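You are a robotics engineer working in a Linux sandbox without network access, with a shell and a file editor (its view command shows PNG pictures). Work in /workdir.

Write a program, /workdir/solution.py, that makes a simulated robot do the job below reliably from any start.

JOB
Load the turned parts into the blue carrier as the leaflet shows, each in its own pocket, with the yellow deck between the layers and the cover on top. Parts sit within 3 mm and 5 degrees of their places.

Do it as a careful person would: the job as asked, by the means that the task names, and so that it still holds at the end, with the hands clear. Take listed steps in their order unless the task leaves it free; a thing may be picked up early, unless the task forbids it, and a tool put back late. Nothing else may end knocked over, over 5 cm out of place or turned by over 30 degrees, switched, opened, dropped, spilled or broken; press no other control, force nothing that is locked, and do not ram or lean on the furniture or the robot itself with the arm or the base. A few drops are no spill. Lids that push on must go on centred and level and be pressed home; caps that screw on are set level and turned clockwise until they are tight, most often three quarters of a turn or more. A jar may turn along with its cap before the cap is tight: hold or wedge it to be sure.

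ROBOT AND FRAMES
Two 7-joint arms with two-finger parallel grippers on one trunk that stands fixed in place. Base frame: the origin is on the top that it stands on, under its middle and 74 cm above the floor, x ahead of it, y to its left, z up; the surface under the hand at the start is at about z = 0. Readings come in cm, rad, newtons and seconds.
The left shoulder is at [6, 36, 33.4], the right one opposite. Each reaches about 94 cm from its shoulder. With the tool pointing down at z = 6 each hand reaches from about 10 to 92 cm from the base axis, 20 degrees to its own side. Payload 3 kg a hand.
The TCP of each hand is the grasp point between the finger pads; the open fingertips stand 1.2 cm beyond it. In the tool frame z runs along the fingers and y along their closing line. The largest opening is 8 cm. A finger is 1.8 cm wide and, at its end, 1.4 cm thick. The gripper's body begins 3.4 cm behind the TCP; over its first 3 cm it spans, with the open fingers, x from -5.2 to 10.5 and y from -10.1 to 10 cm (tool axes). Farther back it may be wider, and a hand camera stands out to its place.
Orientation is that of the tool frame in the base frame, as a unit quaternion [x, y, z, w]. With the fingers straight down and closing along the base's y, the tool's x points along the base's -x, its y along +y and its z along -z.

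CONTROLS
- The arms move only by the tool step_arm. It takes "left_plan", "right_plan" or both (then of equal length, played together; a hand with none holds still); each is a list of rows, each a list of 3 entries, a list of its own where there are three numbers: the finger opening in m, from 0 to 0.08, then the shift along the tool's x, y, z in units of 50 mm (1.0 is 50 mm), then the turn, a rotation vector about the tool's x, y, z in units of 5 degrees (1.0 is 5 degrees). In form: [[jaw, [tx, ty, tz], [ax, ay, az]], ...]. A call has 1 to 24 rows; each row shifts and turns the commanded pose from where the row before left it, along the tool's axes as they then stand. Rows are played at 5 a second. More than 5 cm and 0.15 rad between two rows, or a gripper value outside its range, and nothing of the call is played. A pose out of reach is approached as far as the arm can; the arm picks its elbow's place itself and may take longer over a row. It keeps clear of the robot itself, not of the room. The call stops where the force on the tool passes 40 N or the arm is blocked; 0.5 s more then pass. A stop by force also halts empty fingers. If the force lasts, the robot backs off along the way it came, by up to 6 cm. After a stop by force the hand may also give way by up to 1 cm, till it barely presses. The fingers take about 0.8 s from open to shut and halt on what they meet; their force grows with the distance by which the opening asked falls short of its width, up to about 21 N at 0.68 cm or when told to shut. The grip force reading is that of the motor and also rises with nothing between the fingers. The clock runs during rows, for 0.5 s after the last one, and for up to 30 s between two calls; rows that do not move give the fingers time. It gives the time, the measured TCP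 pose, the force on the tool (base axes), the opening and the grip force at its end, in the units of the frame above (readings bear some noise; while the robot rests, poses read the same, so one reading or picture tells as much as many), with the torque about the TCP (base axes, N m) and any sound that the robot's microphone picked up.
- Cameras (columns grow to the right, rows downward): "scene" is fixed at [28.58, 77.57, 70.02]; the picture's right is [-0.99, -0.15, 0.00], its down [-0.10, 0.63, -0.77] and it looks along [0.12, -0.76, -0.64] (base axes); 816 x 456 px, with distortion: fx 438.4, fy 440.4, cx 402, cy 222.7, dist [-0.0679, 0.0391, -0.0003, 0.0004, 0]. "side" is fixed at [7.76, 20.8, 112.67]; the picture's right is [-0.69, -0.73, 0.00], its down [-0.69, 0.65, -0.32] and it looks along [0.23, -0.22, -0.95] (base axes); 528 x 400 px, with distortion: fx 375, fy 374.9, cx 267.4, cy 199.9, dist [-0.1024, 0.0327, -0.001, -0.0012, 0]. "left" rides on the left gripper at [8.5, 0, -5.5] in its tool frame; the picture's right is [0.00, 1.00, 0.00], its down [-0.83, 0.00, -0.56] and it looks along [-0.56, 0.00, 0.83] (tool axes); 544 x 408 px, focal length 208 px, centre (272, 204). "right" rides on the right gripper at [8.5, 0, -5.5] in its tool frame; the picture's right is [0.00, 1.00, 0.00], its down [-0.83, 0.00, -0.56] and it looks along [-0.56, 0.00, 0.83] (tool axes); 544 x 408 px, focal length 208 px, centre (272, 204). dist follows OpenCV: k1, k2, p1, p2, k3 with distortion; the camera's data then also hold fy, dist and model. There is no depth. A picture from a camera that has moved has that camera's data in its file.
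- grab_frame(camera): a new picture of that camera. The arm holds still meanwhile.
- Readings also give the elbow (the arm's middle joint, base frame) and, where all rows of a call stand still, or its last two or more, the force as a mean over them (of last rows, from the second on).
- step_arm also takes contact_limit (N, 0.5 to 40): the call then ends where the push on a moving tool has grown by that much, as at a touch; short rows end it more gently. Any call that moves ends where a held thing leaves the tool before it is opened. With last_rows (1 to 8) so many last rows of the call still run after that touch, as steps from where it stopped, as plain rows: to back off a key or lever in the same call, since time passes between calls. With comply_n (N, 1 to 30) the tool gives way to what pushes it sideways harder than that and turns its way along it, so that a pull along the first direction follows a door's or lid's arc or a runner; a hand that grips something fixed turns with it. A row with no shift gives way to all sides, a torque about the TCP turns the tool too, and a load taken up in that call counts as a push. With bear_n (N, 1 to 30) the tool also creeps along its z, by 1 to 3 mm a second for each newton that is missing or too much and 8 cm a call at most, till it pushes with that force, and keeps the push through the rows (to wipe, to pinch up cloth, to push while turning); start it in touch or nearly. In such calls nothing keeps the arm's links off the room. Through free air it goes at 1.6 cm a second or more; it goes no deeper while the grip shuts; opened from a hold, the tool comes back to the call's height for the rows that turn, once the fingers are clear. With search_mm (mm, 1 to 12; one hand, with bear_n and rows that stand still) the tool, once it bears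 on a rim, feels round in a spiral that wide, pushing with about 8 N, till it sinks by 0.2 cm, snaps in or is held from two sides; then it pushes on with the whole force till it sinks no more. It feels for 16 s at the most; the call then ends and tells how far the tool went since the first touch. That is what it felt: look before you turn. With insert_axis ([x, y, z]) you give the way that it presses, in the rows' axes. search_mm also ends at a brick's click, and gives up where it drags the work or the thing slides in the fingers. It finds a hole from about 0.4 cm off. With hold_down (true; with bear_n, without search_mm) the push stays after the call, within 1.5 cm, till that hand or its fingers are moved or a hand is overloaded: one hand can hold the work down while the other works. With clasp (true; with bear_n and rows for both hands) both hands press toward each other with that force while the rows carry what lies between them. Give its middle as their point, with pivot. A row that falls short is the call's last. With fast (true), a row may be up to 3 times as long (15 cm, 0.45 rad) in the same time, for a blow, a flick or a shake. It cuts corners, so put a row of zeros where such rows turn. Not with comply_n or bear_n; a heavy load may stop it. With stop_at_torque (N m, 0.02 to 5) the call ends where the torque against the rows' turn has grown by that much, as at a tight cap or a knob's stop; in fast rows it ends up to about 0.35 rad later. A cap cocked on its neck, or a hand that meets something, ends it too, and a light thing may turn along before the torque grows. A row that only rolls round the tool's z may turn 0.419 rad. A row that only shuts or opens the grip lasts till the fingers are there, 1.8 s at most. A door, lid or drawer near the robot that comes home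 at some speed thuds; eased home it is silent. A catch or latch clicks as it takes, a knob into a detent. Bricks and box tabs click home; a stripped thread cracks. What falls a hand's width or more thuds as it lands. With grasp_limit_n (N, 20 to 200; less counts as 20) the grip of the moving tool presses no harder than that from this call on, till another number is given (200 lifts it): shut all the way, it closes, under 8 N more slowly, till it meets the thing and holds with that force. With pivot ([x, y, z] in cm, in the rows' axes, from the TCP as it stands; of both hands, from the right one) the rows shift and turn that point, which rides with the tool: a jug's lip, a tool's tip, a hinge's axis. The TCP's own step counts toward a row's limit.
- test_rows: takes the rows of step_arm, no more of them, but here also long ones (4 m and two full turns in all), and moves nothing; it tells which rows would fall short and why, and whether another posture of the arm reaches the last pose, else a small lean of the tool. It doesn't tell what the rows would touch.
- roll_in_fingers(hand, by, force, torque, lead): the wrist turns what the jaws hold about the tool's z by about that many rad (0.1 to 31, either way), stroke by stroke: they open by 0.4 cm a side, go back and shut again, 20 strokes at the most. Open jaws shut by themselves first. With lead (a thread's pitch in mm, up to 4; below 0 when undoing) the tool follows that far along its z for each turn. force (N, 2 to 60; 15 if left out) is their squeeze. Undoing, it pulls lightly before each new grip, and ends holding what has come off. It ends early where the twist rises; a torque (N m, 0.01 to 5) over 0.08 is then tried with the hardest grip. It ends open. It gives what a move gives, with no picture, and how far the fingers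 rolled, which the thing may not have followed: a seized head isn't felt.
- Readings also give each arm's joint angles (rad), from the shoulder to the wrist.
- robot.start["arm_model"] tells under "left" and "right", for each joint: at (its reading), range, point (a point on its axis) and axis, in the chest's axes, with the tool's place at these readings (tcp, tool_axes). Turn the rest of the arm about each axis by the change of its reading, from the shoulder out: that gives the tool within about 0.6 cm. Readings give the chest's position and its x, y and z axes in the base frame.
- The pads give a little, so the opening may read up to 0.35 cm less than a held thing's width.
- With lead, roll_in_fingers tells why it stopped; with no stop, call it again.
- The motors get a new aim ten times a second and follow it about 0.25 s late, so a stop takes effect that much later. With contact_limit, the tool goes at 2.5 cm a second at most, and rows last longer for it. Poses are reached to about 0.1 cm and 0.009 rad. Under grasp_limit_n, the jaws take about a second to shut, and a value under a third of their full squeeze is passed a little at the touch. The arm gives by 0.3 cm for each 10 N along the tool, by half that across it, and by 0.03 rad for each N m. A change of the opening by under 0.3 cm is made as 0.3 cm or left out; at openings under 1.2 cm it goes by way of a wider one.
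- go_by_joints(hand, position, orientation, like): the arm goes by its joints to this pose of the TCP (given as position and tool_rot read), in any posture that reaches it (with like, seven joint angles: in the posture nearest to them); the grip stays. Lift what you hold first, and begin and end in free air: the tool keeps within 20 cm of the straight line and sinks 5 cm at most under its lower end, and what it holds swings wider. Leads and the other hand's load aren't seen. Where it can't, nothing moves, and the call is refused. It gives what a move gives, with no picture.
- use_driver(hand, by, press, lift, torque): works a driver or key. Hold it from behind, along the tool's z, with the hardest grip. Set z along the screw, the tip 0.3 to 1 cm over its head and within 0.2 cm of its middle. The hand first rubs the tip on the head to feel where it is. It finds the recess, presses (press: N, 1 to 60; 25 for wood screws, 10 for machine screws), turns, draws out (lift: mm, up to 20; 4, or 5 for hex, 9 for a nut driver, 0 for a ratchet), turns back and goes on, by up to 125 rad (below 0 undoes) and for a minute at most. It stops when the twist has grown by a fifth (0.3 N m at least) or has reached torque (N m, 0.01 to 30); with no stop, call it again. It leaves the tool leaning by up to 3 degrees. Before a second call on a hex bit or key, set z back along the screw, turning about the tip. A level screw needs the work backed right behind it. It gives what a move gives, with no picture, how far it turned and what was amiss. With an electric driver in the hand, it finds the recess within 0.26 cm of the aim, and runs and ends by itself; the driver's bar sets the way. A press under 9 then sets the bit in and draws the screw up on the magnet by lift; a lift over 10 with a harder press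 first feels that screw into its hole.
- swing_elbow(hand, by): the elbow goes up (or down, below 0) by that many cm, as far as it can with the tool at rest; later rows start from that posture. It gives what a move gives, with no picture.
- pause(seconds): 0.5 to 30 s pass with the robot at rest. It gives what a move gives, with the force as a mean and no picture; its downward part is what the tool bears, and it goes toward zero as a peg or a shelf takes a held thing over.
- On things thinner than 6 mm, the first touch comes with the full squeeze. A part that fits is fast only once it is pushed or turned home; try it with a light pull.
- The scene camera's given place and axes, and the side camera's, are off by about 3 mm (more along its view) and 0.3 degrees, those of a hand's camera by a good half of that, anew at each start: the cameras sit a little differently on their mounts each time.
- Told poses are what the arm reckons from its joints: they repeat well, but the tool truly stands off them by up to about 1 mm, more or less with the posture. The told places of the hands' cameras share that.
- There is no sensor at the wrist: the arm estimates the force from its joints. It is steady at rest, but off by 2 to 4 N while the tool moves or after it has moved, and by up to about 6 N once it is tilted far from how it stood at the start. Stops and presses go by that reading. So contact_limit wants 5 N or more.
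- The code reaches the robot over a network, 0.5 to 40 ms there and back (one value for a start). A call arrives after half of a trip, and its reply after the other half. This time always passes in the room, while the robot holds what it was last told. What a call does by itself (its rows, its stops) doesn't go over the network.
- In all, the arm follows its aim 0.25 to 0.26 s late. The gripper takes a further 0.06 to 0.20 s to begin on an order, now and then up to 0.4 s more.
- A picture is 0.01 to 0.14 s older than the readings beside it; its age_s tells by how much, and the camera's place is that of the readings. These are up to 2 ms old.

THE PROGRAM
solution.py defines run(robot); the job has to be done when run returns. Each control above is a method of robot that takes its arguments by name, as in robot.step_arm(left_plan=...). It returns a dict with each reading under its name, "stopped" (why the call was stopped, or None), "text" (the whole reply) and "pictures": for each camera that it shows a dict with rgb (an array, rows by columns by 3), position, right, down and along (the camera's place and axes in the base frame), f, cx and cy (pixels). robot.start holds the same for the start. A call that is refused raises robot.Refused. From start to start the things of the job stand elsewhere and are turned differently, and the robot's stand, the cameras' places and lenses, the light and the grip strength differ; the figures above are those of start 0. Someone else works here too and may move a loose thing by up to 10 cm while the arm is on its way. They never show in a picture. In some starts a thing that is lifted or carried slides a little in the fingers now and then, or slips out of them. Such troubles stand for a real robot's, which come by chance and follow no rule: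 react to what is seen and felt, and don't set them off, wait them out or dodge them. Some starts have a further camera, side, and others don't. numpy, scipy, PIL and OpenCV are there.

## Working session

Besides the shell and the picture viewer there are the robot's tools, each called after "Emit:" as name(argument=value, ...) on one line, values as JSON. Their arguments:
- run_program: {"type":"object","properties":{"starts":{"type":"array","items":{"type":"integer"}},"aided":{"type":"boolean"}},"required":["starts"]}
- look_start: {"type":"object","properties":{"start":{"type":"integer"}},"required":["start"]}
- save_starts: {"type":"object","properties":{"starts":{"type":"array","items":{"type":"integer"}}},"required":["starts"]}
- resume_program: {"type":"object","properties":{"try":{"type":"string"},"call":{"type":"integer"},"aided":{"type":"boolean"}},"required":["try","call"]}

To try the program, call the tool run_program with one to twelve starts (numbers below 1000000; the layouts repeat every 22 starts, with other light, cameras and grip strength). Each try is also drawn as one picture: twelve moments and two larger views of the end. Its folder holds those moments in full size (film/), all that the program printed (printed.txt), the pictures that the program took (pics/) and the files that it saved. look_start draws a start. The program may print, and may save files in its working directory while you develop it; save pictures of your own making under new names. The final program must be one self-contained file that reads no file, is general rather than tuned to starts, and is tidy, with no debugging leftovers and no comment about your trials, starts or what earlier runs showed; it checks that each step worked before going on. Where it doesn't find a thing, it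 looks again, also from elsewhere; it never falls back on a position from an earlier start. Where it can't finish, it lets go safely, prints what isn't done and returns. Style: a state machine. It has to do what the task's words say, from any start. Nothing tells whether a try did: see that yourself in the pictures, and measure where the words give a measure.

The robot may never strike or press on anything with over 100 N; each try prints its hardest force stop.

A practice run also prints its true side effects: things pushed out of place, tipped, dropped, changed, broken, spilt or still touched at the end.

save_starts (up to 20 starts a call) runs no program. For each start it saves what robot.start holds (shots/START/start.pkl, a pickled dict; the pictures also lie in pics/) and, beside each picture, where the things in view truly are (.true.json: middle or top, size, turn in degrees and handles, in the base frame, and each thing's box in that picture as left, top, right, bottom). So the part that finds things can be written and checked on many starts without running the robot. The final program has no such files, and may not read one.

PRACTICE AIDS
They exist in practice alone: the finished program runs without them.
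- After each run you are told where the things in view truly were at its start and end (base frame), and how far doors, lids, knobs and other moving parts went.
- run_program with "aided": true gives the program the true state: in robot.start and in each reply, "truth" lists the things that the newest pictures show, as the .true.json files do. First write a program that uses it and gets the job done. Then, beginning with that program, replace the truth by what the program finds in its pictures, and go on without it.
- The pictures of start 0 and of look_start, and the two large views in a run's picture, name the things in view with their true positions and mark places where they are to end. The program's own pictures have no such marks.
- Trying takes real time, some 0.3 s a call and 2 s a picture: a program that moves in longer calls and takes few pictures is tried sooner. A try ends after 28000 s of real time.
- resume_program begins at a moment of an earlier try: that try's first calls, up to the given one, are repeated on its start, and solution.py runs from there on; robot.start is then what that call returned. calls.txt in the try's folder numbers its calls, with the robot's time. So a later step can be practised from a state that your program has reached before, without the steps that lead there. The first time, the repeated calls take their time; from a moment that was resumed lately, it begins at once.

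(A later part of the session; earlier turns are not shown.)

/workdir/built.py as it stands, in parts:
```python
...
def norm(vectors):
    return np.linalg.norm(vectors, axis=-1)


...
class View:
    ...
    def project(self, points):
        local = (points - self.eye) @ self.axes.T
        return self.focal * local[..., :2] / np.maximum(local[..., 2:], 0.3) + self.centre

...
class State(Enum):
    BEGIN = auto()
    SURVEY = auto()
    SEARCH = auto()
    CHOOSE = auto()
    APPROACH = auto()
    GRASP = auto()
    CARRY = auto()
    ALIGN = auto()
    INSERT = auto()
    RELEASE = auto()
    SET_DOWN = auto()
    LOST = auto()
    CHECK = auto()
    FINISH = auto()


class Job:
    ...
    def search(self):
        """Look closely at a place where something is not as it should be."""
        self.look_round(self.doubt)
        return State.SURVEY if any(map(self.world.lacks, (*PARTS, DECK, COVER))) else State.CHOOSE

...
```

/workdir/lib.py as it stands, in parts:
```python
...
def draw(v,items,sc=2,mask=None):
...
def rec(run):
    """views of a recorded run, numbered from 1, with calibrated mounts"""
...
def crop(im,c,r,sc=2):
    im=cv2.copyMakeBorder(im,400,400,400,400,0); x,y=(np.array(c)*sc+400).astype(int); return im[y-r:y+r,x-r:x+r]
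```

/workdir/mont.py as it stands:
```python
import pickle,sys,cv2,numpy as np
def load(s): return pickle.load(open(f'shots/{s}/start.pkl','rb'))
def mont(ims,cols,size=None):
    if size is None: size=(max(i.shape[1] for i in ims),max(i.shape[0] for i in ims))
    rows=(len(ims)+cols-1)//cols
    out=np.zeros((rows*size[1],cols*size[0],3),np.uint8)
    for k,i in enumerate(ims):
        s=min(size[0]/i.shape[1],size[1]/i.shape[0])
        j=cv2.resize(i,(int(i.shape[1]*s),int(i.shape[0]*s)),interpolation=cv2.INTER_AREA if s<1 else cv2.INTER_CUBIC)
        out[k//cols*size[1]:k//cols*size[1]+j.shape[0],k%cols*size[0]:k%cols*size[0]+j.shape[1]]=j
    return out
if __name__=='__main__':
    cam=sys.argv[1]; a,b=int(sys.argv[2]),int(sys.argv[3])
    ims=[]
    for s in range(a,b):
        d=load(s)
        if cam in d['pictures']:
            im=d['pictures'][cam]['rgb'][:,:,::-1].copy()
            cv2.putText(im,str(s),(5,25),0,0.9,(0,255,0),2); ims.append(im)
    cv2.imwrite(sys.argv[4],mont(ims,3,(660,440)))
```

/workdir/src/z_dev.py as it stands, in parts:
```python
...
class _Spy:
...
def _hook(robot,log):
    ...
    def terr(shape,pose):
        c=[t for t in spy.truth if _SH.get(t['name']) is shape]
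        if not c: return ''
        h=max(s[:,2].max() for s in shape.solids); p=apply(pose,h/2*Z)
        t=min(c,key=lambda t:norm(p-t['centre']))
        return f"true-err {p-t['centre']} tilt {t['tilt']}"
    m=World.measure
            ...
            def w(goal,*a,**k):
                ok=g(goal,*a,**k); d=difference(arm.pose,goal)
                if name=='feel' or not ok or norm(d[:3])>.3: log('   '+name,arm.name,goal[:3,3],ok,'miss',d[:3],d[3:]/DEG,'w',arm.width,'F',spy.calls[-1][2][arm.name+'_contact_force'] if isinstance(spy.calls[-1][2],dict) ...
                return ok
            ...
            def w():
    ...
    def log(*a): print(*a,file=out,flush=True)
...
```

Emit:
run_program(starts=[137,132,133,135,136,138,139,142,144,146,147,150], aided=true)

```text
start 137: the program ran to its end; ended at 546 s after 331 calls; force stops 0; side effects: none; picture: runs/016_start137/film.png
truly, at the start (base frame, cm): yellow middle deck middle [49.1, 13.9, 1.8], turned -96.0 degrees; blue carrier cover middle [49.3, -27.0, 1.5], turned -94.0 degrees; large turned spacer middle [10.9, -1.6, 2.5], turned -114.0 degrees; bored bush middle [22.8, 23.0, 1.8], turned 14.0 degrees; large turned spacer middle [29.2, 39.2, 2.5], turned 33.0 degrees; stepped spigot middle [35.7, 13.8, 1.8], turned 69.0 degrees; large turned spacer middle [13.8, 21.0, 2.5], turned -50.0 degrees; bored bush middle [32.1, -41.1, 1.8], turned 91.0 degrees; large turned spacer middle [31.8, -31.1, 2.5], turned 153.0 degrees; bored bush middle [32.2, 23.0, 1.8], turned 47.0 degrees; large turned spacer middle [12.8, -16.6, 2.5], turned -24.0 degrees; stepped spigot middle [21.0, -26.9, 1.8], turned -4.0 degrees; large turned spacer middle [35.2, -57.7, 2.5], turned -117.0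 degrees; bored bush middle [17.2, -49.3, 1.8], turned -83.0 degrees; leaflet middle [69.7, -15.8, 13.3], turned -88.0 degrees; ear defenders middle [66.0, 44.0, 4.1], turned -70.0 degrees
truly, at the end (base frame, cm): yellow middle deck middle [49.1, 13.9, 1.8], turned -96.0 degrees; blue carrier cover middle [49.3, -27.0, 1.5], turned -94.0 degrees; large turned spacer middle [34.3, -2.8, 4.3], turned -166.0 degrees; bored bush middle [22.8, 23.0, 1.8], turned 14.0 degrees; large turned spacer middle [27.5, -17.3, 3.6], turned 77.0 degrees; stepped spigot middle [35.7, 13.8, 1.8], turned 69.0 degrees; large turned spacer middle [27.5, -2.9, 3.6], turned -110.0 degrees; bored bush middle [32.1, -41.1, 1.8], turned 91.0 degrees; large turned spacer middle [35.5, -17.2, 3.6], turned -87.0 degrees; bored bush middle [32.2, 23.0, 1.8], turned 47.0 degrees; large turned spacer middle [27.5, -10.1, 3.6], turned -2.0 degrees; stepped spigot middle [13.5, 10.9, 1.8], turned -60.0 degrees; large turned spacer middle [35.6, -10.0, 3.6], turned -34.0 degrees; bored bush middle [17.2, -49.3, 1.8], turned -83.0 degrees
Not done. Not seen in the carrier: spacer, deck, bush, bush, spigot, spigot, bush, bush, cover
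clock 546 real 872 cpu 123 calls 331 pics 67 surveys 1
{'step_arm': 330, 'go_by_joints': 172, 'pause': 88, 'grab_frame': 109} 11:41:27

start 132: the program ran to its end; ended at 837 s after 627 calls; force stops 0; side effects: none; picture: runs/016_start132/film.png
truly, at the start (base frame, cm): yellow middle deck middle [49.1, 6.4, 1.8], turned -95.0 degrees; blue carrier cover middle [49.4, -29.1, 1.5], turned -90.0 degrees; large turned spacer middle [42.3, 39.8, 2.5], turned -90.0 degrees; bored bush middle [41.1, 29.3, 1.8], turned -33.0 degrees; large turned spacer middle [13.3, 18.6, 2.5], turned -15.0 degrees; stepped spigot middle [36.9, 11.4, 1.8], turned 93.0 degrees; large turned spacer middle [22.0, 14.7, 2.5], turned -145.0 degrees; bored bush middle [16.0, -47.2, 1.8], turned 37.0 degrees; large turned spacer middle [50.4, -49.7, 2.5], turned -170.0 degrees; bored bush middle [52.4, 29.9, 1.8], turned -154.0 degrees; large turned spacer middle [26.8, -35.4, 2.5], turned 152.0 degrees; stepped spigot middle [8.4, -20.5, 1.8], turned 153.0 degrees; large turned spacer middle [34.4, -57.7, 2.5], turned -87.0 degrees; bored bush middle [29.5, -45.1, 1.8], turned -15.0 degrees; leaflet middle [69.5, -1.5, 13.3], turned -90.0 degrees; ear defenders middle [66.0, 44.0, 4.1], turned -70.0 degrees
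truly, at the end (base frame, cm): yellow middle deck middle [31.5, -10.0, 8.1], turned -90.0 degrees; blue carrier cover middle [31.6, -10.0, 12.0], turned -90.0 degrees; large turned spacer middle [27.5, -9.9, 3.6], turned -83.0 degrees; bored bush middle [35.5, -17.3, 8.5], turned -63.0 degrees; large turned spacer middle [27.5, -2.7, 3.6], turned -22.0 degrees; stepped spigot middle [35.5, -9.9, 8.5], turned 40.0 degrees; large turned spacer middle [35.6, -10.0, 3.6], turned 148.0 degrees; large turned spacer middle [35.5, -2.7, 3.6], turned -169.0 degrees; bored bush middle [27.5, -17.2, 8.5], turned 116.0 degrees; large turned spacer middle [27.5, -17.2, 3.6], turned -118.0 degrees; stepped spigot middle [27.5, -9.9, 8.5], turned 116.0 degrees; large turned spacer middle [35.5, -17.2, 3.6], turned -65.0 degrees; bored bush middle [35.4, -2.9, 8.5], turned 8.0 degrees
The carrier is loaded and covered.
clock 837 real 1010 cpu 78 calls 627 pics 130 surveys 0
{'step_arm': 455, 'go_by_joints': 196, 'pause': 113, 'grab_frame': 135} 11:45:59

start 133: the program ran to its end; ended at 1193 s after 845 calls; force stops 0; side effects: spacer large was dropped, not set down; spacer large was dropped, not set down; spacer large was dropped, not set down; picture: runs/016_start133/film.png
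truly, at the start (base frame, cm): yellow middle deck middle [48.8, 25.1, 1.8], turned -93.0 degrees; blue carrier cover middle [48.5, -4.9, 1.5], turned -90.0 degrees; large turned spacer middle [19.0, 43.5, 2.5], turned -43.0 degrees; bored bush middle [36.4, 46.5, 1.8], turned 77.0 degrees; large turned spacer middle [12.5, 20.8, 2.5], turned -72.0 degrees; stepped spigot middle [27.0, 42.6, 1.8], turned -127.0 degrees; large turned spacer middle [25.5, 30.7, 2.5], turned 41.0 degrees; bored bush middle [7.0, -9.6, 1.8], turned -70.0 degrees; large turned spacer middle [29.1, -24.4, 2.5], turned -136.0 degrees; bored bush middle [44.1, 49.0, 1.8], turned -111.0 degrees; large turned spacer middle [21.0, -11.3, 2.5], turned -72.0 degrees; stepped spigot middle [38.0, -29.6, 1.8], turned -180.0 degrees; large turned spacer middle [46.1, -28.5, 2.5], turned 174.0 degrees; bored bush middle [23.1, -36.8, 1.8], turned 80.0 degrees; leaflet middle [68.8, 8.2, 13.3], turned -92.0 degrees; ear defenders middle [66.0, 64.0, 4.1], turned -70.0 degrees
truly, at the end (base frame, cm): yellow middle deck middle [31.5, 9.9, 8.1], turned -90.0 degrees; blue carrier cover middle [48.5, -4.9, 1.5], turned -90.0 degrees; large turned spacer middle [35.5, 17.2, 3.6], turned 74.0 degrees; bored bush middle [27.5, 2.7, 8.5], turned -21.0 degrees; large turned spacer middle [27.5, 17.3, 3.6], turned 121.0 degrees; stepped spigot middle [27.5, 10.0, 8.5], turned 124.0 degrees; large turned spacer middle [27.6, 2.8, 3.6], turned -131.0 degrees; bored bush middle [35.5, 17.1, 8.5], turned -62.0 degrees; large turned spacer middle [35.5, 2.7, 3.6], turned 156.0 degrees; bored bush middle [35.6, 2.8, 8.5], turned 92.0 degrees; large turned spacer middle [35.6, 10.0, 3.6], turned -50.0 degrees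; stepped spigot middle [36.1, 10.1, 8.5], turned -6.0 degrees; large turned spacer middle [27.5, 10.1, 3.6], turned -87.0 degrees; bored bush middle [27.5, 17.1, 8.5], turned 144.0 degrees
Not done. Not seen in the carrier: spigot, cover
clock 1193 real 1219 cpu 119 calls 845 pics 182 surveys 4
{'step_arm': 536, 'go_by_joints': 268, 'pause': 117, 'grab_frame': 134} 11:52:31

start 135: the program ran to its end; ended at 909 s after 645 calls; force stops 0; side effects: spacer large was dropped, not set down; spacer large was dropped, not set down; spacer large was dropped, not set down; picture: runs/016_start135/film.png
truly, at the start (base frame, cm): yellow middle deck middle [50.8, 0.1, 1.8], turned -90.0 degrees; blue carrier cover middle [48.7, -35.0, 1.5], turned -89.0 degrees; large turned spacer middle [7.8, -6.7, 2.5], turned 85.0 degrees; bored bush middle [9.0, 4.5, 1.8], turned -90.0 degrees; large turned spacer middle [45.0, 20.4, 2.5], turned -79.0 degrees; stepped spigot middle [24.4, 10.9, 1.8], turned 65.0 degrees; large turned spacer middle [43.6, 29.6, 2.5], turned 18.0 degrees; bored bush middle [34.2, -40.2, 1.8], turned -96.0 degrees; large turned spacer middle [26.5, -46.1, 2.5], turned 89.0 degrees; bored bush middle [33.9, 8.6, 1.8], turned -117.0 degrees; large turned spacer middle [17.8, -47.1, 2.5], turned 132.0 degrees; stepped spigot middle [25.7, -52.6, 1.8], turned 132.0 degrees; large turned spacer middle [39.9, -66.6, 2.5], turned 98.0 degrees; bored bush middle [25.4, -61.4, 1.8], turned 3.0 degrees; leaflet middle [69.9, -23.0, 13.3], turned -90.0 degrees; ear defenders middle [66.0, 34.0, 4.1], turned -70.0 degrees
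truly, at the end (base frame, cm): yellow middle deck middle [31.5, -20.0, 8.1], turned -90.0 degrees; blue carrier cover middle [31.5, -20.0, 12.0], turned -90.0 degrees; large turned spacer middle [27.4, -12.8, 3.6], turned -72.0 degrees; bored bush middle [27.4, -27.2, 8.5], turned -30.0 degrees; large turned spacer middle [35.5, -20.1, 3.6], turned -94.0 degrees; stepped spigot middle [35.4, -20.1, 8.5], turned 65.0 degrees; large turned spacer middle [27.4, -20.0, 3.6], turned -97.0 degrees; bored bush middle [27.6, -12.8, 8.5], turned -81.0 degrees; large turned spacer middle [35.6, -12.8, 3.6], turned 44.0 degrees; bored bush middle [35.4, -27.2, 8.5], turned -43.0 degrees; large turned spacer middle [27.5, -27.3, 3.6], turned 136.0 degrees; stepped spigot middle [27.4, -20.0, 8.5], turned -153.0 degrees; large turned spacer middle [35.5, -27.3, 3.6], turned -97.0 degrees; bored bush middle [35.5, -12.8, 8.5], turned 108.0 degrees; brass pusher star middle [30.3, 100.0, 0.7], turned -90.0 degrees; tee handle hex key middle [41.5, 107.5, 6.7], turned -90.0 degrees
The carrier is loaded and covered.
clock 909 real 964 cpu 91 calls 643 pics 129 surveys 0
{'step_arm': 426, 'go_by_joints': 219, 'pause': 96, 'grab_frame': 95} 11:48:39

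start 136: the program ran to its end; ended at 1186 s after 752 calls; force stops 0; side effects: none; picture: runs/016_start136/film.png
truly, at the start (base frame, cm): yellow middle deck middle [50.5, 6.3, 1.8], turned -91.0 degrees; blue carrier cover middle [50.3, -25.5, 1.5], turned -92.0 degrees; large turned spacer middle [26.9, 11.2, 2.5], turned 144.0 degrees; bored bush middle [13.3, -2.3, 1.8], turned -81.0 degrees; large turned spacer middle [26.3, 24.6, 2.5], turned 10.0 degrees; stepped spigot middle [36.8, 37.0, 1.8], turned 29.0 degrees; large turned spacer middle [16.3, 23.0, 2.5], turned 153.0 degrees; bored bush middle [32.1, -35.0, 1.8], turned -134.0 degrees; large turned spacer middle [42.8, -45.7, 2.5], turned -165.0 degrees; bored bush middle [38.4, 24.3, 1.8], turned -54.0 degrees; large turned spacer middle [14.7, -22.2, 2.5], turned 1.0 degrees; stepped spigot middle [34.0, -47.5, 1.8], turned 59.0 degrees; large turned spacer middle [25.4, -45.1, 2.5], turned 82.0 degrees; bored bush middle [24.0, -31.3, 1.8], turned 57.0 degrees; leaflet middle [70.9, -4.4, 13.3], turned -89.0 degrees; ear defenders middle [66.0, 44.0, 4.1], turned -70.0 degrees
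truly, at the end (base frame, cm): yellow middle deck middle [31.5, -10.0, 8.1], turned -90.0 degrees; blue carrier cover middle [50.3, -25.5, 1.5], turned -92.0 degrees; large turned spacer middle [27.5, -17.3, 3.6], turned 121.0 degrees; bored bush middle [18.4, -8.9, 2.0], turned -143.0 degrees; large turned spacer middle [35.5, -2.7, 3.6], turned -28.0 degrees; stepped spigot middle [27.5, -10.0, 8.5], turned -126.0 degrees; large turned spacer middle [35.5, -17.2, 3.6], turned -94.0 degrees; bored bush middle [35.6, -17.2, 8.5], turned -97.0 degrees; large turned spacer middle [35.6, -10.0, 3.6], turned -150.0 degrees; bored bush middle [35.5, -2.8, 8.5], turned -83.0 degrees; large turned spacer middle [27.6, -10.0, 3.6], turned 31.0 degrees; stepped spigot middle [35.5, -10.0, 8.5], turned 74.0 degrees; large turned spacer middle [27.4, -2.8, 3.6], turned -149.0 degrees; bored bush middle [27.6, -2.8, 8.5], turned 109.0 degrees; blue carrier base middle [31.5, -10.0, 6.1], turned -90.0 degrees; leaflet middle [70.9, -4.4, 13.3], turned -89.0 degrees
DEV STOP
clock 1186 real 1456 cpu 245 calls 752 pics 173 surveys 0
{'step_arm': 527, 'go_by_joints': 313, 'pause': 152, 'grab_frame': 163} 11:51:08

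start 138: the program ran to its end; ended at 607 s after 389 calls; force stops 0; side effects: none; picture: runs/016_start138/film.png
truly, at the start (base frame, cm): yellow middle deck middle [50.2, 30.5, 1.8], turned -85.0 degrees; blue carrier cover middle [49.5, -6.1, 1.5], turned -86.0 degrees; large turned spacer middle [20.5, 29.5, 2.5], turned -114.0 degrees; bored bush middle [31.1, 32.8, 1.8], turned -10.0 degrees; large turned spacer middle [12.2, 54.1, 2.5], turned 55.0 degrees; stepped spigot middle [39.9, 51.6, 1.8], turned -35.0 degrees; large turned spacer middle [28.9, 45.1, 2.5], turned 10.0 degrees; bored bush middle [15.8, 5.3, 1.8], turned 83.0 degrees; large turned spacer middle [26.7, -14.0, 2.5], turned 86.0 degrees; bored bush middle [47.7, 51.5, 1.8], turned -59.0 degrees; large turned spacer middle [34.2, -26.6, 2.5], turned -141.0 degrees; stepped spigot middle [17.6, -27.8, 1.8], turned -49.0 degrees; large turned spacer middle [9.0, -6.1, 2.5], turned 133.0 degrees; bored bush middle [28.7, -35.2, 1.8], turned 162.0 degrees; leaflet middle [70.8, 8.3, 13.3], turned -88.0 degrees; ear defenders middle [66.0, 64.0, 4.1], turned -70.0 degrees
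truly, at the end (base frame, cm): yellow middle deck middle [50.2, 30.5, 1.8], turned -85.0 degrees; blue carrier cover middle [49.5, -6.1, 1.5], turned -86.0 degrees; large turned spacer middle [35.5, 17.2, 3.6], turned 52.0 degrees; bored bush middle [31.1, 32.8, 1.8], turned -10.0 degrees; large turned spacer middle [26.5, 20.8, 4.8], turned 152.0 degrees; stepped spigot middle [39.9, 51.6, 1.8], turned -35.0 degrees; large turned spacer middle [27.6, 10.0, 3.6], turned -63.0 degrees; bored bush middle [15.8, 5.3, 1.8], turned 83.0 degrees; large turned spacer middle [35.5, 10.0, 3.6], turned 154.0 degrees; bored bush middle [47.7, 51.5, 1.8], turned -59.0 degrees; large turned spacer middle [35.5, 2.7, 3.6], turned -103.0 degrees; stepped spigot middle [17.6, -27.8, 1.8], turned -49.0 degrees; large turned spacer middle [27.5, 2.8, 3.6], turned -62.0 degrees; bored bush middle [28.7, -35.2, 1.8], turned 162.0 degrees
Not done. Not seen in the carrier: spacer, deck, bush, bush, spigot, spigot, bush, bush, cover
clock 607 real 917 cpu 108 calls 389 pics 78 surveys 0
{'step_arm': 377, 'go_by_joints': 180, 'pause': 90, 'grab_frame': 112} 11:42:27

start 139: the program ran to its end; ended at 879 s after 637 calls; force stops 0; side effects: spacer large was dropped, not set down; spacer large was dropped, not set down; picture: runs/016_start139/film.png
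truly, at the start (base frame, cm): yellow middle deck middle [50.3, 31.8, 1.8], turned -89.0 degrees; blue carrier cover middle [48.6, -7.7, 1.5], turned -88.0 degrees; large turned spacer middle [41.7, 54.0, 2.5], turned 172.0 degrees; bored bush middle [15.1, 20.7, 1.8], turned 90.0 degrees; large turned spacer middle [30.7, 33.1, 2.5], turned 31.0 degrees; stepped spigot middle [29.1, 49.0, 1.8], turned -3.0 degrees; large turned spacer middle [21.9, 53.3, 2.5], turned 47.0 degrees; bored bush middle [17.7, 12.9, 1.8], turned -33.0 degrees; large turned spacer middle [17.0, -0.2, 2.5], turned 44.0 degrees; bored bush middle [31.0, 42.0, 1.8], turned -104.0 degrees; large turned spacer middle [21.2, -32.7, 2.5], turned 41.0 degrees; stepped spigot middle [27.1, -16.6, 1.8], turned 69.0 degrees; large turned spacer middle [35.2, -22.4, 2.5], turned -16.0 degrees; bored bush middle [53.3, -26.8, 1.8], turned -160.0 degrees; leaflet middle [69.9, 13.2, 13.3], turned -88.0 degrees; ear defenders middle [66.0, 64.0, 4.1], turned -70.0 degrees
truly, at the end (base frame, cm): yellow middle deck middle [31.5, 10.0, 8.1], turned -90.0 degrees; blue carrier cover middle [31.5, 10.0, 12.0], turned -90.0 degrees; large turned spacer middle [35.6, 10.0, 3.6], turned 60.0 degrees; bored bush middle [35.6, 17.3, 8.5], turned -76.0 degrees; large turned spacer middle [35.5, 2.8, 3.6], turned 7.0 degrees; stepped spigot middle [27.5, 10.1, 8.5], turned -79.0 degrees; large turned spacer middle [35.5, 17.1, 3.6], turned -73.0 degrees; bored bush middle [35.4, 2.9, 8.5], turned -33.0 degrees; large turned spacer middle [27.4, 10.0, 3.6], turned 36.0 degrees; bored bush middle [27.4, 2.9, 8.5], turned 69.0 degrees; large turned spacer middle [27.5, 2.8, 3.6], turned 146.0 degrees;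 stepped spigot middle [35.5, 10.0, 8.5], turned 106.0 degrees; large turned spacer middle [27.5, 17.3, 3.6], turned -80.0 degrees; bored bush middle [27.5, 17.4, 8.5], turned -10.0 degrees
The carrier is loaded and covered.
clock 879 real 1122 cpu 63 calls 636 pics 127 surveys 0
{'step_arm': 538, 'go_by_joints': 231, 'pause': 129, 'grab_frame': 136} 11:45:48

start 142: the program ran to its end; ended at 804 s after 623 calls; force stops 0; side effects: none; picture: runs/016_start142/film.png
truly, at the start (base frame, cm): yellow middle deck middle [48.5, 5.8, 1.8], turned -90.0 degrees; blue carrier cover middle [49.5, -28.9, 1.5], turned -93.0 degrees; large turned spacer middle [36.1, 24.3, 2.5], turned 21.0 degrees; bored bush middle [20.0, 22.0, 1.8], turned -146.0 degrees; large turned spacer middle [39.8, 33.9, 2.5], turned 110.0 degrees; stepped spigot middle [22.5, 14.2, 1.8], turned 19.0 degrees; large turned spacer middle [47.2, 29.2, 2.5], turned -80.0 degrees; bored bush middle [35.3, -61.3, 1.8], turned 67.0 degrees; large turned spacer middle [26.2, -37.6, 2.5], turned 26.0 degrees; bored bush middle [29.3, 9.6, 1.8], turned 119.0 degrees; large turned spacer middle [46.9, -57.9, 2.5], turned -87.0 degrees; stepped spigot middle [50.5, -48.7, 1.8], turned 4.0 degrees; large turned spacer middle [35.7, -47.0, 2.5], turned 59.0 degrees; bored bush middle [18.4, -41.6, 1.8], turned -34.0 degrees; leaflet middle [69.8, -16.8, 13.3], turned -93.0 degrees; ear defenders middle [66.0, 44.0, 4.1], turned -70.0 degrees
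truly, at the end (base frame, cm): yellow middle deck middle [31.5, -10.0, 8.1], turned -90.0 degrees; blue carrier cover middle [49.5, -28.9, 1.5], turned -93.0 degrees; large turned spacer middle [35.5, -10.0, 3.6], turned 21.0 degrees; bored bush middle [27.5, -2.8, 9.1], turned -158.0 degrees; large turned spacer middle [27.6, -17.2, 3.6], turned 72.0 degrees; stepped spigot middle [35.4, -10.0, 8.5], turned -48.0 degrees; large turned spacer middle [27.5, -10.0, 3.6], turned -125.0 degrees; bored bush middle [35.5, -2.9, 8.5], turned -98.0 degrees; large turned spacer middle [35.4, -17.2, 3.6], turned 176.0 degrees; bored bush middle [35.4, -17.2, 8.5], turned 52.0 degrees; large turned spacer middle [35.4, -2.8, 3.6], turned 63.0 degrees; stepped spigot middle [27.4, -10.0, 8.5], turned -162.0 degrees; large turned spacer middle [27.5, -2.8, 3.6], turned 164.0 degrees; bored bush middle [27.5, -17.1, 8.5], turned 131.0 degrees
Not done. Not seen in the carrier: bush, cover
clock 804 real 944 cpu 67 calls 623 pics 138 surveys 4
{'step_arm': 384, 'go_by_joints': 217, 'pause': 113, 'grab_frame': 123} 11:46:00

start 144: the program ran to its end; ended at 764 s after 553 calls; force stops 0; side effects: none; picture: runs/016_start144/film.png
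truly, at the start (base frame, cm): yellow middle deck middle [50.3, 26.9, 1.8], turned -90.0 degrees; blue carrier cover middle [49.8, -7.9, 1.5], turned -93.0 degrees; large turned spacer middle [14.4, 12.6, 2.5], turned -124.0 degrees; bored bush middle [38.5, 42.9, 1.8], turned 146.0 degrees; large turned spacer middle [30.1, 60.9, 2.5], turned 114.0 degrees; stepped spigot middle [26.6, 41.5, 1.8], turned -120.0 degrees; large turned spacer middle [38.0, 34.4, 2.5], turned 86.0 degrees; bored bush middle [34.5, -18.7, 1.8], turned -74.0 degrees; large turned spacer middle [26.9, -10.1, 2.5], turned 58.0 degrees; bored bush middle [33.5, 49.9, 1.8], turned -19.0 degrees; large turned spacer middle [24.4, -42.1, 2.5], turned 61.0 degrees; stepped spigot middle [19.2, -18.9, 1.8], turned -178.0 degrees; large turned spacer middle [10.3, -14.8, 2.5], turned -169.0 degrees; bored bush middle [12.4, 3.7, 1.8], turned 175.0 degrees; leaflet middle [70.0, 15.2, 13.3], turned -87.0 degrees; blue carrier base middle [31.5, 10.0, 6.1], turned -90.0 degrees
truly, at the end (base frame, cm): yellow middle deck middle [31.5, 10.0, 8.1], turned -90.0 degrees; blue carrier cover middle [31.5, 10.0, 12.0], turned -90.0 degrees; large turned spacer middle [27.5, 17.1, 3.6], turned 108.0 degrees; bored bush middle [27.4, 2.8, 8.5], turned 66.0 degrees; large turned spacer middle [35.6, 2.8, 3.6], turned 36.0 degrees; stepped spigot middle [27.4, 10.0, 8.5], turned 59.0 degrees; large turned spacer middle [27.6, 10.0, 3.6], turned -79.0 degrees; bored bush middle [35.4, 2.8, 8.5], turned -157.0 degrees; large turned spacer middle [35.5, 10.0, 3.6], turned 153.0 degrees; bored bush middle [35.5, 17.2, 8.5], turned -27.0 degrees; large turned spacer middle [27.4, 2.7, 3.6], turned -134.0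 degrees; large turned spacer middle [35.5, 17.3, 3.6], turned 63.0 degrees; bored bush middle [27.5, 17.2, 8.5], turned 145.0 degrees
The carrier is loaded and covered.
clock 764 real 944 cpu 47 calls 553 pics 111 surveys 0
{'step_arm': 467, 'go_by_joints': 191, 'pause': 105, 'grab_frame': 114} 11:45:17

start 146: the program ran to its end; ended at 873 s after 591 calls; force stops 0; side effects: spacer large was dropped, not set down; spacer large was dropped, not set down; spacer large was dropped, not set down; spacer large was dropped, not set down; picture: runs/016_start146/film.png
truly, at the start (base frame, cm): yellow middle deck middle [48.9, 25.6, 1.8], turned -95.0 degrees; blue carrier cover middle [48.3, -5.4, 1.5], turned -89.0 degrees; large turned spacer middle [12.0, 20.8, 2.5], turned 51.0 degrees; bored bush middle [34.8, 35.6, 1.8], turned 150.0 degrees; large turned spacer middle [24.8, 42.2, 2.5], turned 20.0 degrees; stepped spigot middle [14.2, 9.2, 1.8], turned 132.0 degrees; large turned spacer middle [20.6, 57.2, 2.5], turned -166.0 degrees; bored bush middle [18.5, -0.1, 1.8], turned 98.0 degrees; large turned spacer middle [32.8, -22.2, 2.5], turned -9.0 degrees; bored bush middle [45.3, 56.8, 1.8], turned 54.0 degrees; large turned spacer middle [32.8, -14.7, 2.5], turned -81.0 degrees; stepped spigot middle [17.0, -26.5, 1.8], turned -2.0 degrees; large turned spacer middle [15.7, -18.4, 2.5], turned -153.0 degrees; bored bush middle [39.3, -44.2, 1.8], turned 52.0 degrees; leaflet middle [70.3, 2.8, 13.3], turned -89.0 degrees; blue carrier base middle [31.5, 10.0, 6.1], turned -90.0 degrees
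truly, at the end (base frame, cm): yellow middle deck middle [48.9, 25.6, 1.8], turned -95.0 degrees; blue carrier cover middle [48.3, -5.4, 1.5], turned -89.0 degrees; large turned spacer middle [8.4, 8.2, 2.4], turned -149.0 degrees; bored bush middle [34.8, 35.6, 1.8], turned 150.0 degrees; large turned spacer middle [27.5, 2.7, 3.6], turned -173.0 degrees; stepped spigot middle [26.9, -16.0, 1.8], turned 128.0 degrees; large turned spacer middle [35.5, 17.2, 3.6], turned 51.0 degrees; bored bush middle [13.5, -11.4, 1.8], turned 0.0 degrees; large turned spacer middle [35.6, 9.9, 3.6], turned 67.0 degrees; bored bush middle [45.3, 56.8, 1.8], turned 54.0 degrees; large turned spacer middle [27.5, 10.0, 3.6], turned -43.0 degrees; stepped spigot middle [17.0, -26.5, 1.8], turned -2.0 degrees; large turned spacer middle [35.5, 2.7, 3.6], turned -153.0 degrees; bored bush middle [39.3, -44.2, 1.8], turned 52.0 degrees
Not done. Not seen in the carrier: spacer, deck, bush, bush, spigot, spigot, bush, bush, cover
clock 873 real 1024 cpu 152 calls 590 pics 130 surveys 4
{'step_arm': 341, 'go_by_joints': 233, 'pause': 107, 'grab_frame': 133} 11:46:45

start 147: the program ran to its end; ended at 838 s after 593 calls; force stops 0; side effects: none; picture: runs/016_start147/film.png
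truly, at the start (base frame, cm): yellow middle deck middle [50.1, 5.6, 1.8], turned -93.0 degrees; blue carrier cover middle [50.2, -24.7, 1.5], turned -91.0 degrees; large turned spacer middle [37.3, 16.9, 2.5], turned -13.0 degrees; bored bush middle [45.9, 27.7, 1.8], turned 15.0 degrees; large turned spacer middle [15.5, 20.5, 2.5], turned -18.0 degrees; stepped spigot middle [18.1, 10.9, 1.8], turned 121.0 degrees; large turned spacer middle [29.2, 29.3, 2.5], turned -164.0 degrees; bored bush middle [25.2, -57.1, 1.8], turned 56.0 degrees; large turned spacer middle [14.1, -12.8, 2.5], turned 10.0 degrees; bored bush middle [29.4, 16.8, 1.8], turned -124.0 degrees; large turned spacer middle [31.1, -30.3, 2.5], turned 104.0 degrees; stepped spigot middle [19.6, -44.4, 1.8], turned -30.0 degrees; large turned spacer middle [40.7, -47.9, 2.5], turned 167.0 degrees; bored bush middle [10.4, -21.6, 1.8], turned -47.0 degrees; ear defenders middle [66.0, 44.0, 4.1], turned -70.0 degrees; leaflet middle [70.7, -13.2, 13.3], turned -89.0 degrees
truly, at the end (base frame, cm): 
DEV STOP
clock 838 real 922 cpu 137 calls 593 pics 127 surveys 0
{'step_arm': 382, 'go_by_joints': 166, 'pause': 99, 'grab_frame': 92} 11:47:54

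start 150: the program ran to its end; ended at 759 s after 554 calls; force stops 0; side effects: bored bush is still touched; spacer large was dropped, not set down; bored bush was dropped, not set down; bored bush was dropped, not set down; picture: runs/016_start150/film.png
truly, at the start (base frame, cm): yellow middle deck middle [49.7, 43.2, 1.8], turned -90.0 degrees; blue carrier cover middle [48.2, 4.4, 1.5], turned -91.0 degrees; large turned spacer middle [22.2, 40.6, 2.5], turned -157.0 degrees; bored bush middle [33.1, 68.1, 1.8], turned 1.0 degrees; large turned spacer middle [26.2, 50.6, 2.5], turned 113.0 degrees; stepped spigot middle [20.4, 66.1, 1.8], turned -31.0 degrees; large turned spacer middle [36.2, 45.7, 2.5], turned -105.0 degrees; bored bush middle [12.2, -19.5, 1.8], turned -62.0 degrees; large turned spacer middle [27.1, -0.9, 2.5], turned 175.0 degrees; bored bush middle [35.6, 60.5, 1.8], turned 17.0 degrees; large turned spacer middle [14.5, 2.8, 2.5], turned 3.0 degrees; stepped spigot middle [31.3, -25.5, 1.8], turned 54.0 degrees; large turned spacer middle [46.1, -17.4, 2.5], turned -146.0 degrees; bored bush middle [15.5, -11.4, 1.8], turned -153.0 degrees; leaflet middle [69.8, 20.4, 13.3], turned -93.0 degrees; blue carrier base middle [31.5, 20.0, 6.1], turned -90.0 degrees
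truly, at the end (base frame, cm): yellow middle deck middle [31.5, 20.0, 8.1], turned -90.0 degrees; blue carrier cover middle [48.2, 4.4, 1.5], turned -92.0 degrees; large turned spacer middle [27.5, 27.1, 3.6], turned 113.0 degrees; bored bush middle [34.8, 11.0, 9.5], turned -76.0 degrees; large turned spacer middle [27.5, 19.9, 3.6], turned 30.0 degrees; stepped spigot middle [20.4, 66.1, 1.8], turned -31.0 degrees; large turned spacer middle [27.6, 12.8, 3.6], turned -135.0 degrees; bored bush middle [12.2, -19.5, 1.8], turned -62.0 degrees; large turned spacer middle [35.5, 27.2, 3.6], turned -140.0 degrees; bored bush middle [34.1, 54.1, 1.8], turned -1.0 degrees; large turned spacer middle [35.5, 12.7, 3.6], turned 48.0 degrees; stepped spigot middle [31.3, -25.5, 1.8], turned 54.0 degrees; large turned spacer middle [35.5, 20.0, 3.6], turned -4.0 degrees; bored bush middle [35.5, 12.8, 18.0], turned 102.0 degrees; blue carrier base middle [31.5, 20.0, 6.1], turned -90.0 degrees; leaflet middle [69.8, 20.4, 13.3], turned -93.0 degrees
DEV STOP
clock 759 real 822 cpu 61 calls 554 pics 120 surveys 3
{'step_arm': 339, 'go_by_joints': 199, 'pause': 98, 'grab_frame': 91} 11:46:18
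```

```bash
cd /workdir && cat > tl.py <<'E'
"""compact timeline: tl.py run [from_t] [to_t] [maxchars]"""
import sys,re,glob
def sq(l): return re.sub(r' +',' ',l).replace('[ ','[').replace(' ]',']').replace('true-err','te').strip()
for f in sorted(glob.glob(f'/workdir/runs/{sys.argv[1]}/log.txt')):
    t0=float(sys.argv[2]) if len(sys.argv)>2 else 0; t1=float(sys.argv[3]) if len(sys.argv)>3 else 1e9; out=[]; t=0
    for l in open(f):
        m=re.match(r'([A-Z_]+) t=(\d+) call (\d+) pic (\d+)',l)
        if m: t=int(m[2]); st=m[1]
        if not t0<=t<=t1: continue
        s=sq(l)
        if m:
            if st in('SEARCH','SURVEY','CHECK'): out.append(f'{st}@{t}#{m[4]}')
            elif st in('SET_DOWN','LOST','RELEASE'): out.append(st[:3].lower() if st!='LOST' else 'LOST')
        elif s.startswith('DROP'): out.append('\n  '+s)
        elif s.startswith('fallen'): out.append('{'+s[7:]+'}')
        elif re.match(r'\d+ ',s): out[-1]+=':'+s.split()[0] if not out[-1].endswith('}') else ''
        elif s.startswith('>') and st=='CHOOSE': w=s.split(); out.append('>'+w[1][0]+w[2][:3]+re.search(r'pitch (\S+)',s)[1])
        elif 'BAD' in s: out.append('bad'+st[:2])
        elif s.startswith('feel') and 'False' in s and st in('GRASP','ALIGN'): out.append('hit'+st[:2])
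        elif '40 N' in s: out.append('40N')
    print('==',f.split('/')[3],' '.join(out)[:int(sys.argv[4]) if len(sys.argv)>4 else 1500])
E
for s in 137 138 142 133; do python tl.py 016_start$s 0 2000 1500; done
```

```text
== 016_start137 SURVEY@4#0:15 >lspi-20 
  DROP spigot [23.1 -25.05 18.11] LOST SEARCH@70#10:15 >lspi-12 set >lspa-0 rel >rspa-0 rel >rspa20 rel >lspa20 rel >lspa-20 
  DROP spacer [38.1 -4.28 18.96] LOST SEARCH@323#39 {spacer [36.9 -3.11 3.74] [-0.96 0.14 0.25] te [0.31 0.04 0.07] tilt 61} >lspa12 SEARCH@343#43 {spacer [32.1 -2.3 4.41] [0.98 -0.1 -0.17] te [0.35 0.24 -0.31] tilt 61} >rspa-20 rel >rspi-0 set SURVEY@431#54 {spacer [36.26 -2.86 3.19] [-0.8 0.08 0.59] te [0.05 0.13 0.36] tilt 61} SEARCH@466#62 {spacer [36.19 -3.28 3.41] [-0.8 0.22 0.56] te [-0.01 0.07 0.5] tilt 61} >rspa20 set
== 016_start138 SURVEY@3#0:15 >lspa55 set >lspa-0 
  DROP spacer [30.26 13.8 18.95] LOST SEARCH@103#14 {spacer [34.34 14.83 5.37] [-0.79 -0.6 -0.13] te [0.27 0.13 0.24] tilt 0} >lspa-0 set badSE badSE SEARCH@150#20 {spacer [23.28 -16.29 2.29] [0.99 -0.13 0.09] te [-0.15 0.27 0.11] tilt 90} >lspa-12 set >lspa-0 rel >lspa-0 badGR badAP badAP SEARCH@255#34:15 >lspa-0 rel >lspa20 LOST SEARCH@320#44:15 >lspa12 rel >lspa20 LOST SEARCH@384#54:15 >lspa12 rel >lspa-20 rel >lspa35 set >lspa12 
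  DROP spacer [27.08 11.65 19.06] LOST SEARCH@522#73 {spacer [26.24 21.11 2.32] [0.05 -0.11 0.99] te [-0.23 0.22 0.] tilt 180} >rspa20 set
== 016_start142 SURVEY@4#0:15 >lspa-0 
  DROP spacer [50.19 29.39 19.03] LOST SEARCH@65#10:15 >lspa-0 rel >lspa-0 rel >lspa0 rel >rspa-0 rel >rspa-0 rel >rspa35 set >rspa0 rel CHECK@319#46:15 >rdec-0 rel CHECK@362#54:15 >rbus-0 rel >rspi-0 rel >rspi-0 rel >rbus-12 
  DROP bush [30.05 -2.66 19.01] LOST SEARCH@499#75:15 >rbus20 rel >rbus55 set >rbus12 rel CHECK@605#91:14 SURVEY@614#94:15 CHECK@646#102:14 SURVEY@659#105:15 CHECK@690#113:14 SURVEY@704#116:15 CHECK@735#124:14 SURVEY@752#127:15 CHECK@783#135:14 SURVEY@798#138:14
== 016_start133 SURVEY@4#0:15 >lspa0 rel >lspa-0 rel >rspa-0 
  DROP spacer [45.45 -31.37 18.99] LOST SEARCH@147#20:15 >rspa-0 rel >rspa-20 
  DROP spacer [27.65 15.93 19.06] LOST SEARCH@220#31 {spacer [29.05 15.04 4.77] [-0.81 0.55 -0.2] te [-0.57 -0.89 -0.14] tilt 32} >lspa45 set >lspa0 
  DROP spacer [29.65 5.51 19.01] LOST SEARCH@298#40 {spacer [25.34 -0.16 5.17] [0.48 0.81 -0.33] te [0.05 0.07 0.05] tilt 61} {spacer [27.38 17.78 1.86] [-0.14 -0.31 0.94] te [-0.56 -0.3 -0.19] tilt 32} >rspa-0 set LOST SEARCH@341#45 {spacer [27.57 4.03 3.21] [-0.4 -0.86 0.31] te [0.06 0.08 -0.32] tilt 61} >rspa20 set >rspa0 rel badRE SEARCH@421#56:15 >rspa0 hitGR SEARCH@444#60:15 >rspa-0 rel badRE SEARCH@490#68:15 >lspa45 LOST SEARCH@524#73:15 >lspa35 set >lspa-0 rel CHECK@600#84:15 >ldec-0 rel CHECK@641#92:15 >lbus-0 rel >lbus0 rel >lspi0 
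  DROP spigot [33.81 13.83 18.98] LOST SEARCH@734#108:15 >lbus20 rel >lspi35 set LOST SEARCH@798#118:15 >lspi0 badAL rel >rbus35 set >rbus-0 badAL rel CHECK@985#138:14 SURVEY@996#141:15 CHECK@1032#149:14 SURVEY@1047#152:15 CHECK@1080#160:14 SURVEY@1096#163:14 SURVEY@1130#171:15 CHECK@1171#179:14 SURVEY@1186#182:14
```

```bash
cd /workdir && python tl.py 016_start136 500 2000 1100; python tl.py 016_start146 250 2000 1100;  python tl.py 016_start147 350 2000 900; python tl.py 016_start150 400 2000 1100
```

```text
== 016_start136 rel >rbus20 rel >lbus-0 badAP badAP SEARCH@579#78:15 >lbus20 badAP badAP SEARCH@601#82:15 >lbus-0 badAP badAP SEARCH@627#86:15 >lbus20 badAP badAP SEARCH@652#90:15 >lbus-0 badAP badAP SEARCH@678#94:15 >lbus20 badAP badAP SEARCH@704#98:15 >lbus35 badAP badAP SEARCH@731#102:15 >rbus55 set >rbus0 rel >rbus35 badAP badAP SEARCH@825#114:15 >lbus-0 badAP badAP SEARCH@854#118:15 >lbus35 badAP badAP SEARCH@874#122:15 >lbus-0 badAP badAP SEARCH@895#126:15 >rbus35 badAP badAP SEARCH@922#130:15 >rbus35 badAP badAP SEARCH@942#134:15 >lbus35 badAP badAP SEARCH@971#138:15 >lbus20 badAP badAP SEARCH@994#142:15 >lbus-0 badAP badAP SEARCH@1017#146:15 >lbus20 badAP badAP SEARCH@1039#150:15 >lbus35 badAP badAP SEARCH@1064#154:15 >lbus-0 badAP badAP SEARCH@1088#158:15 >rbus35 badAP badAP SEARCH@1118#162:15 >rbus35 badAP badAP SEARCH@1141#166:15 >lbus35 badAP badAP SEARCH@1173#170:15
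== 016_start146 rel >lspa12 rel >rspa-12 
  DROP spacer [12.05 20.92 19.04] LOST SEARCH@330#44:14 SURVEY@336#46 {spacer [9.52 6.15 2.15] [-0.48 0.85 0.19] te [-0.1 0.08 0.23] tilt 90} SEARCH@369#54 {spacer [7.13 10.28 2.75] [0.52 -0.85 -0.05] te [0.02 -0.05 0.23] tilt 90} >lspa35 set >lspa-0 
  DROP spacer [31.94 6.67 19.01] LOST SEARCH@452#63 {spacer [30.42 4.93 2.31] [-0.04 0.12 0.99] te [0.11 -0.28 -0.01] tilt 0} >lspa-0 set >lspa-0 rel badRE SEARCH@538#74 {spacer [7.55 10.35 2.93] [0.43 -0.9 -0.08] te [0.22 -0.1 0.33] tilt 90} >lbus0 set >lspi-0 set >lspi-0 set SURVEY@650#86 {spacer [7.14 10.33 3.12] [0.49 -0.85 -0.17] te [-0.02 -0.01 0.3] tilt 90} SEARCH@684#94 {spacer [9.73 6.02 2.89] [-0.51 0.86 -0.03] te [0.05 -0.03 0.42] tilt 90} SURVEY@703#97 {spacer [7.14 10.35 2.63] [0.48 -0.87 -0.1] te [-0.06 -0.03 -0.02] tilt 90} SEARCH@737#105 {spacer [9.78 6.04 2.89] [-0.52 0.85 -0.03] te [0.08 -0.03 0.42] tilt 90} SURVEY@757#108 {spacer [9.77 6.02 2.36] [-0.5 0.85 0.16] te [0.13 -0.05 0.36] tilt 90} SEARCH@793#116 {spacer [7.11 10.32 2.6] [0.53 -0.85 -0.01] te [0.03 -0.01 0.18] tilt 90} SURVEY@812#1
== 016_start147 rel >rspi-0 
  DROP spigot [20.94 11.69 19.04] LOST SEARCH@374#56:15 >lbus0 rel >lspi20 badGR badGR SEARCH@453#68:15 >rbus12 rel >rspi12 badGR badGR SEARCH@533#80:15 >rspi20 badGR badGR SEARCH@574#87:15 >rspi-12 badGR badGR SEARCH@613#94:15 >lspi20 badGR badGR SEARCH@665#101:15 >lspi0 badGR badGR SEARCH@710#108:15 >lspi0 badGR badGR SEARCH@752#115:15 >rspi0 badGR badGR SEARCH@802#122:15 >rspi20 badGR
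== 016_start150 
  DROP bush [36.07 67.21 19.03] LOST SEARCH@416#62:15 >lbus0 badAP badAP SEARCH@432#66 {bush [33.21 66.48 2.17] [-0.05 1. -0.01] te [0.02 -0.02 0.15] tilt 90} >lbus-20 set >lbus-0 
  DROP bush [36.85 10.67 18.98] LOST SEARCH@503#75:14 SURVEY@514#78:14 >lbus0 hitAL hitAL hitAL set SEARCH@609#92:14 SURVEY@621#95:14 >lbus-0 
  DROP bush [36.14 57.4 18.99] LOST SEARCH@679#105:14 SURVEY@690#108:14 >lbus0 hitAL
```

```bash
cd /workdir && cat > cr.py <<'E'
"""cr.py run:first-last:x,y,z ...  one row of crops each"""
from lib import *
rows=[]
for a in sys.argv[1:]:
    run,ns,p=a.split(':'); V,arms,calls=rec(run); p=np.array(eval(p),float); n0,n1=map(int,ns.split('-')); ims=[]
    for v in V[n0:n1+1]:
        im=crop(draw(v,[],2),np.clip(v.project(p),-50,500),100,2); ims.append(im if im.shape==(200,200,3) else np.zeros((200,200,3),np.uint8))
    print(run,[(t['name'][-6:],t['centre'],t['tilt']) for t in V[n0+1].truth if norm(t['centre']-p)<4])
    rows.append(np.hstack(ims))
w=max(r.shape[1] for r in rows); cv2.imwrite('/workdir/tmp/a.png',np.vstack([np.pad(r,((0,0),(0,w-r.shape[1]),(0,0))) for r in rows]))
E
grep -A3 "APPROACH t=57" runs/016_start136/log.txt | cut -c1-160; grep -B1 "APPROACH t=57" runs/016_start136/log.txt | cut -c1-100;  python cr.py 016_start136:78-82:18.4,-8.9,2 016_start150:76-80:34.8,11,9.5 016_start142:76-80:27.5,-2.8,9.1 016_start142:92-94:27.5,-2.8,9.1 016_start133:139-141:36.1,10.1,8.5
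```

```text
016_start136 [('d bush', [18.4, -8.9, 2.0], 90)]
016_start150 [('d bush', [34.9, 11.1, 9.5], 0)]
016_start142 [('d bush', [27.5, -2.8, 9.1], 26)]
016_start142 [('d bush', [27.5, -2.8, 9.1], 26)]
016_start133 [('spigot', [36.1, 10.1, 8.5], 81)]
```

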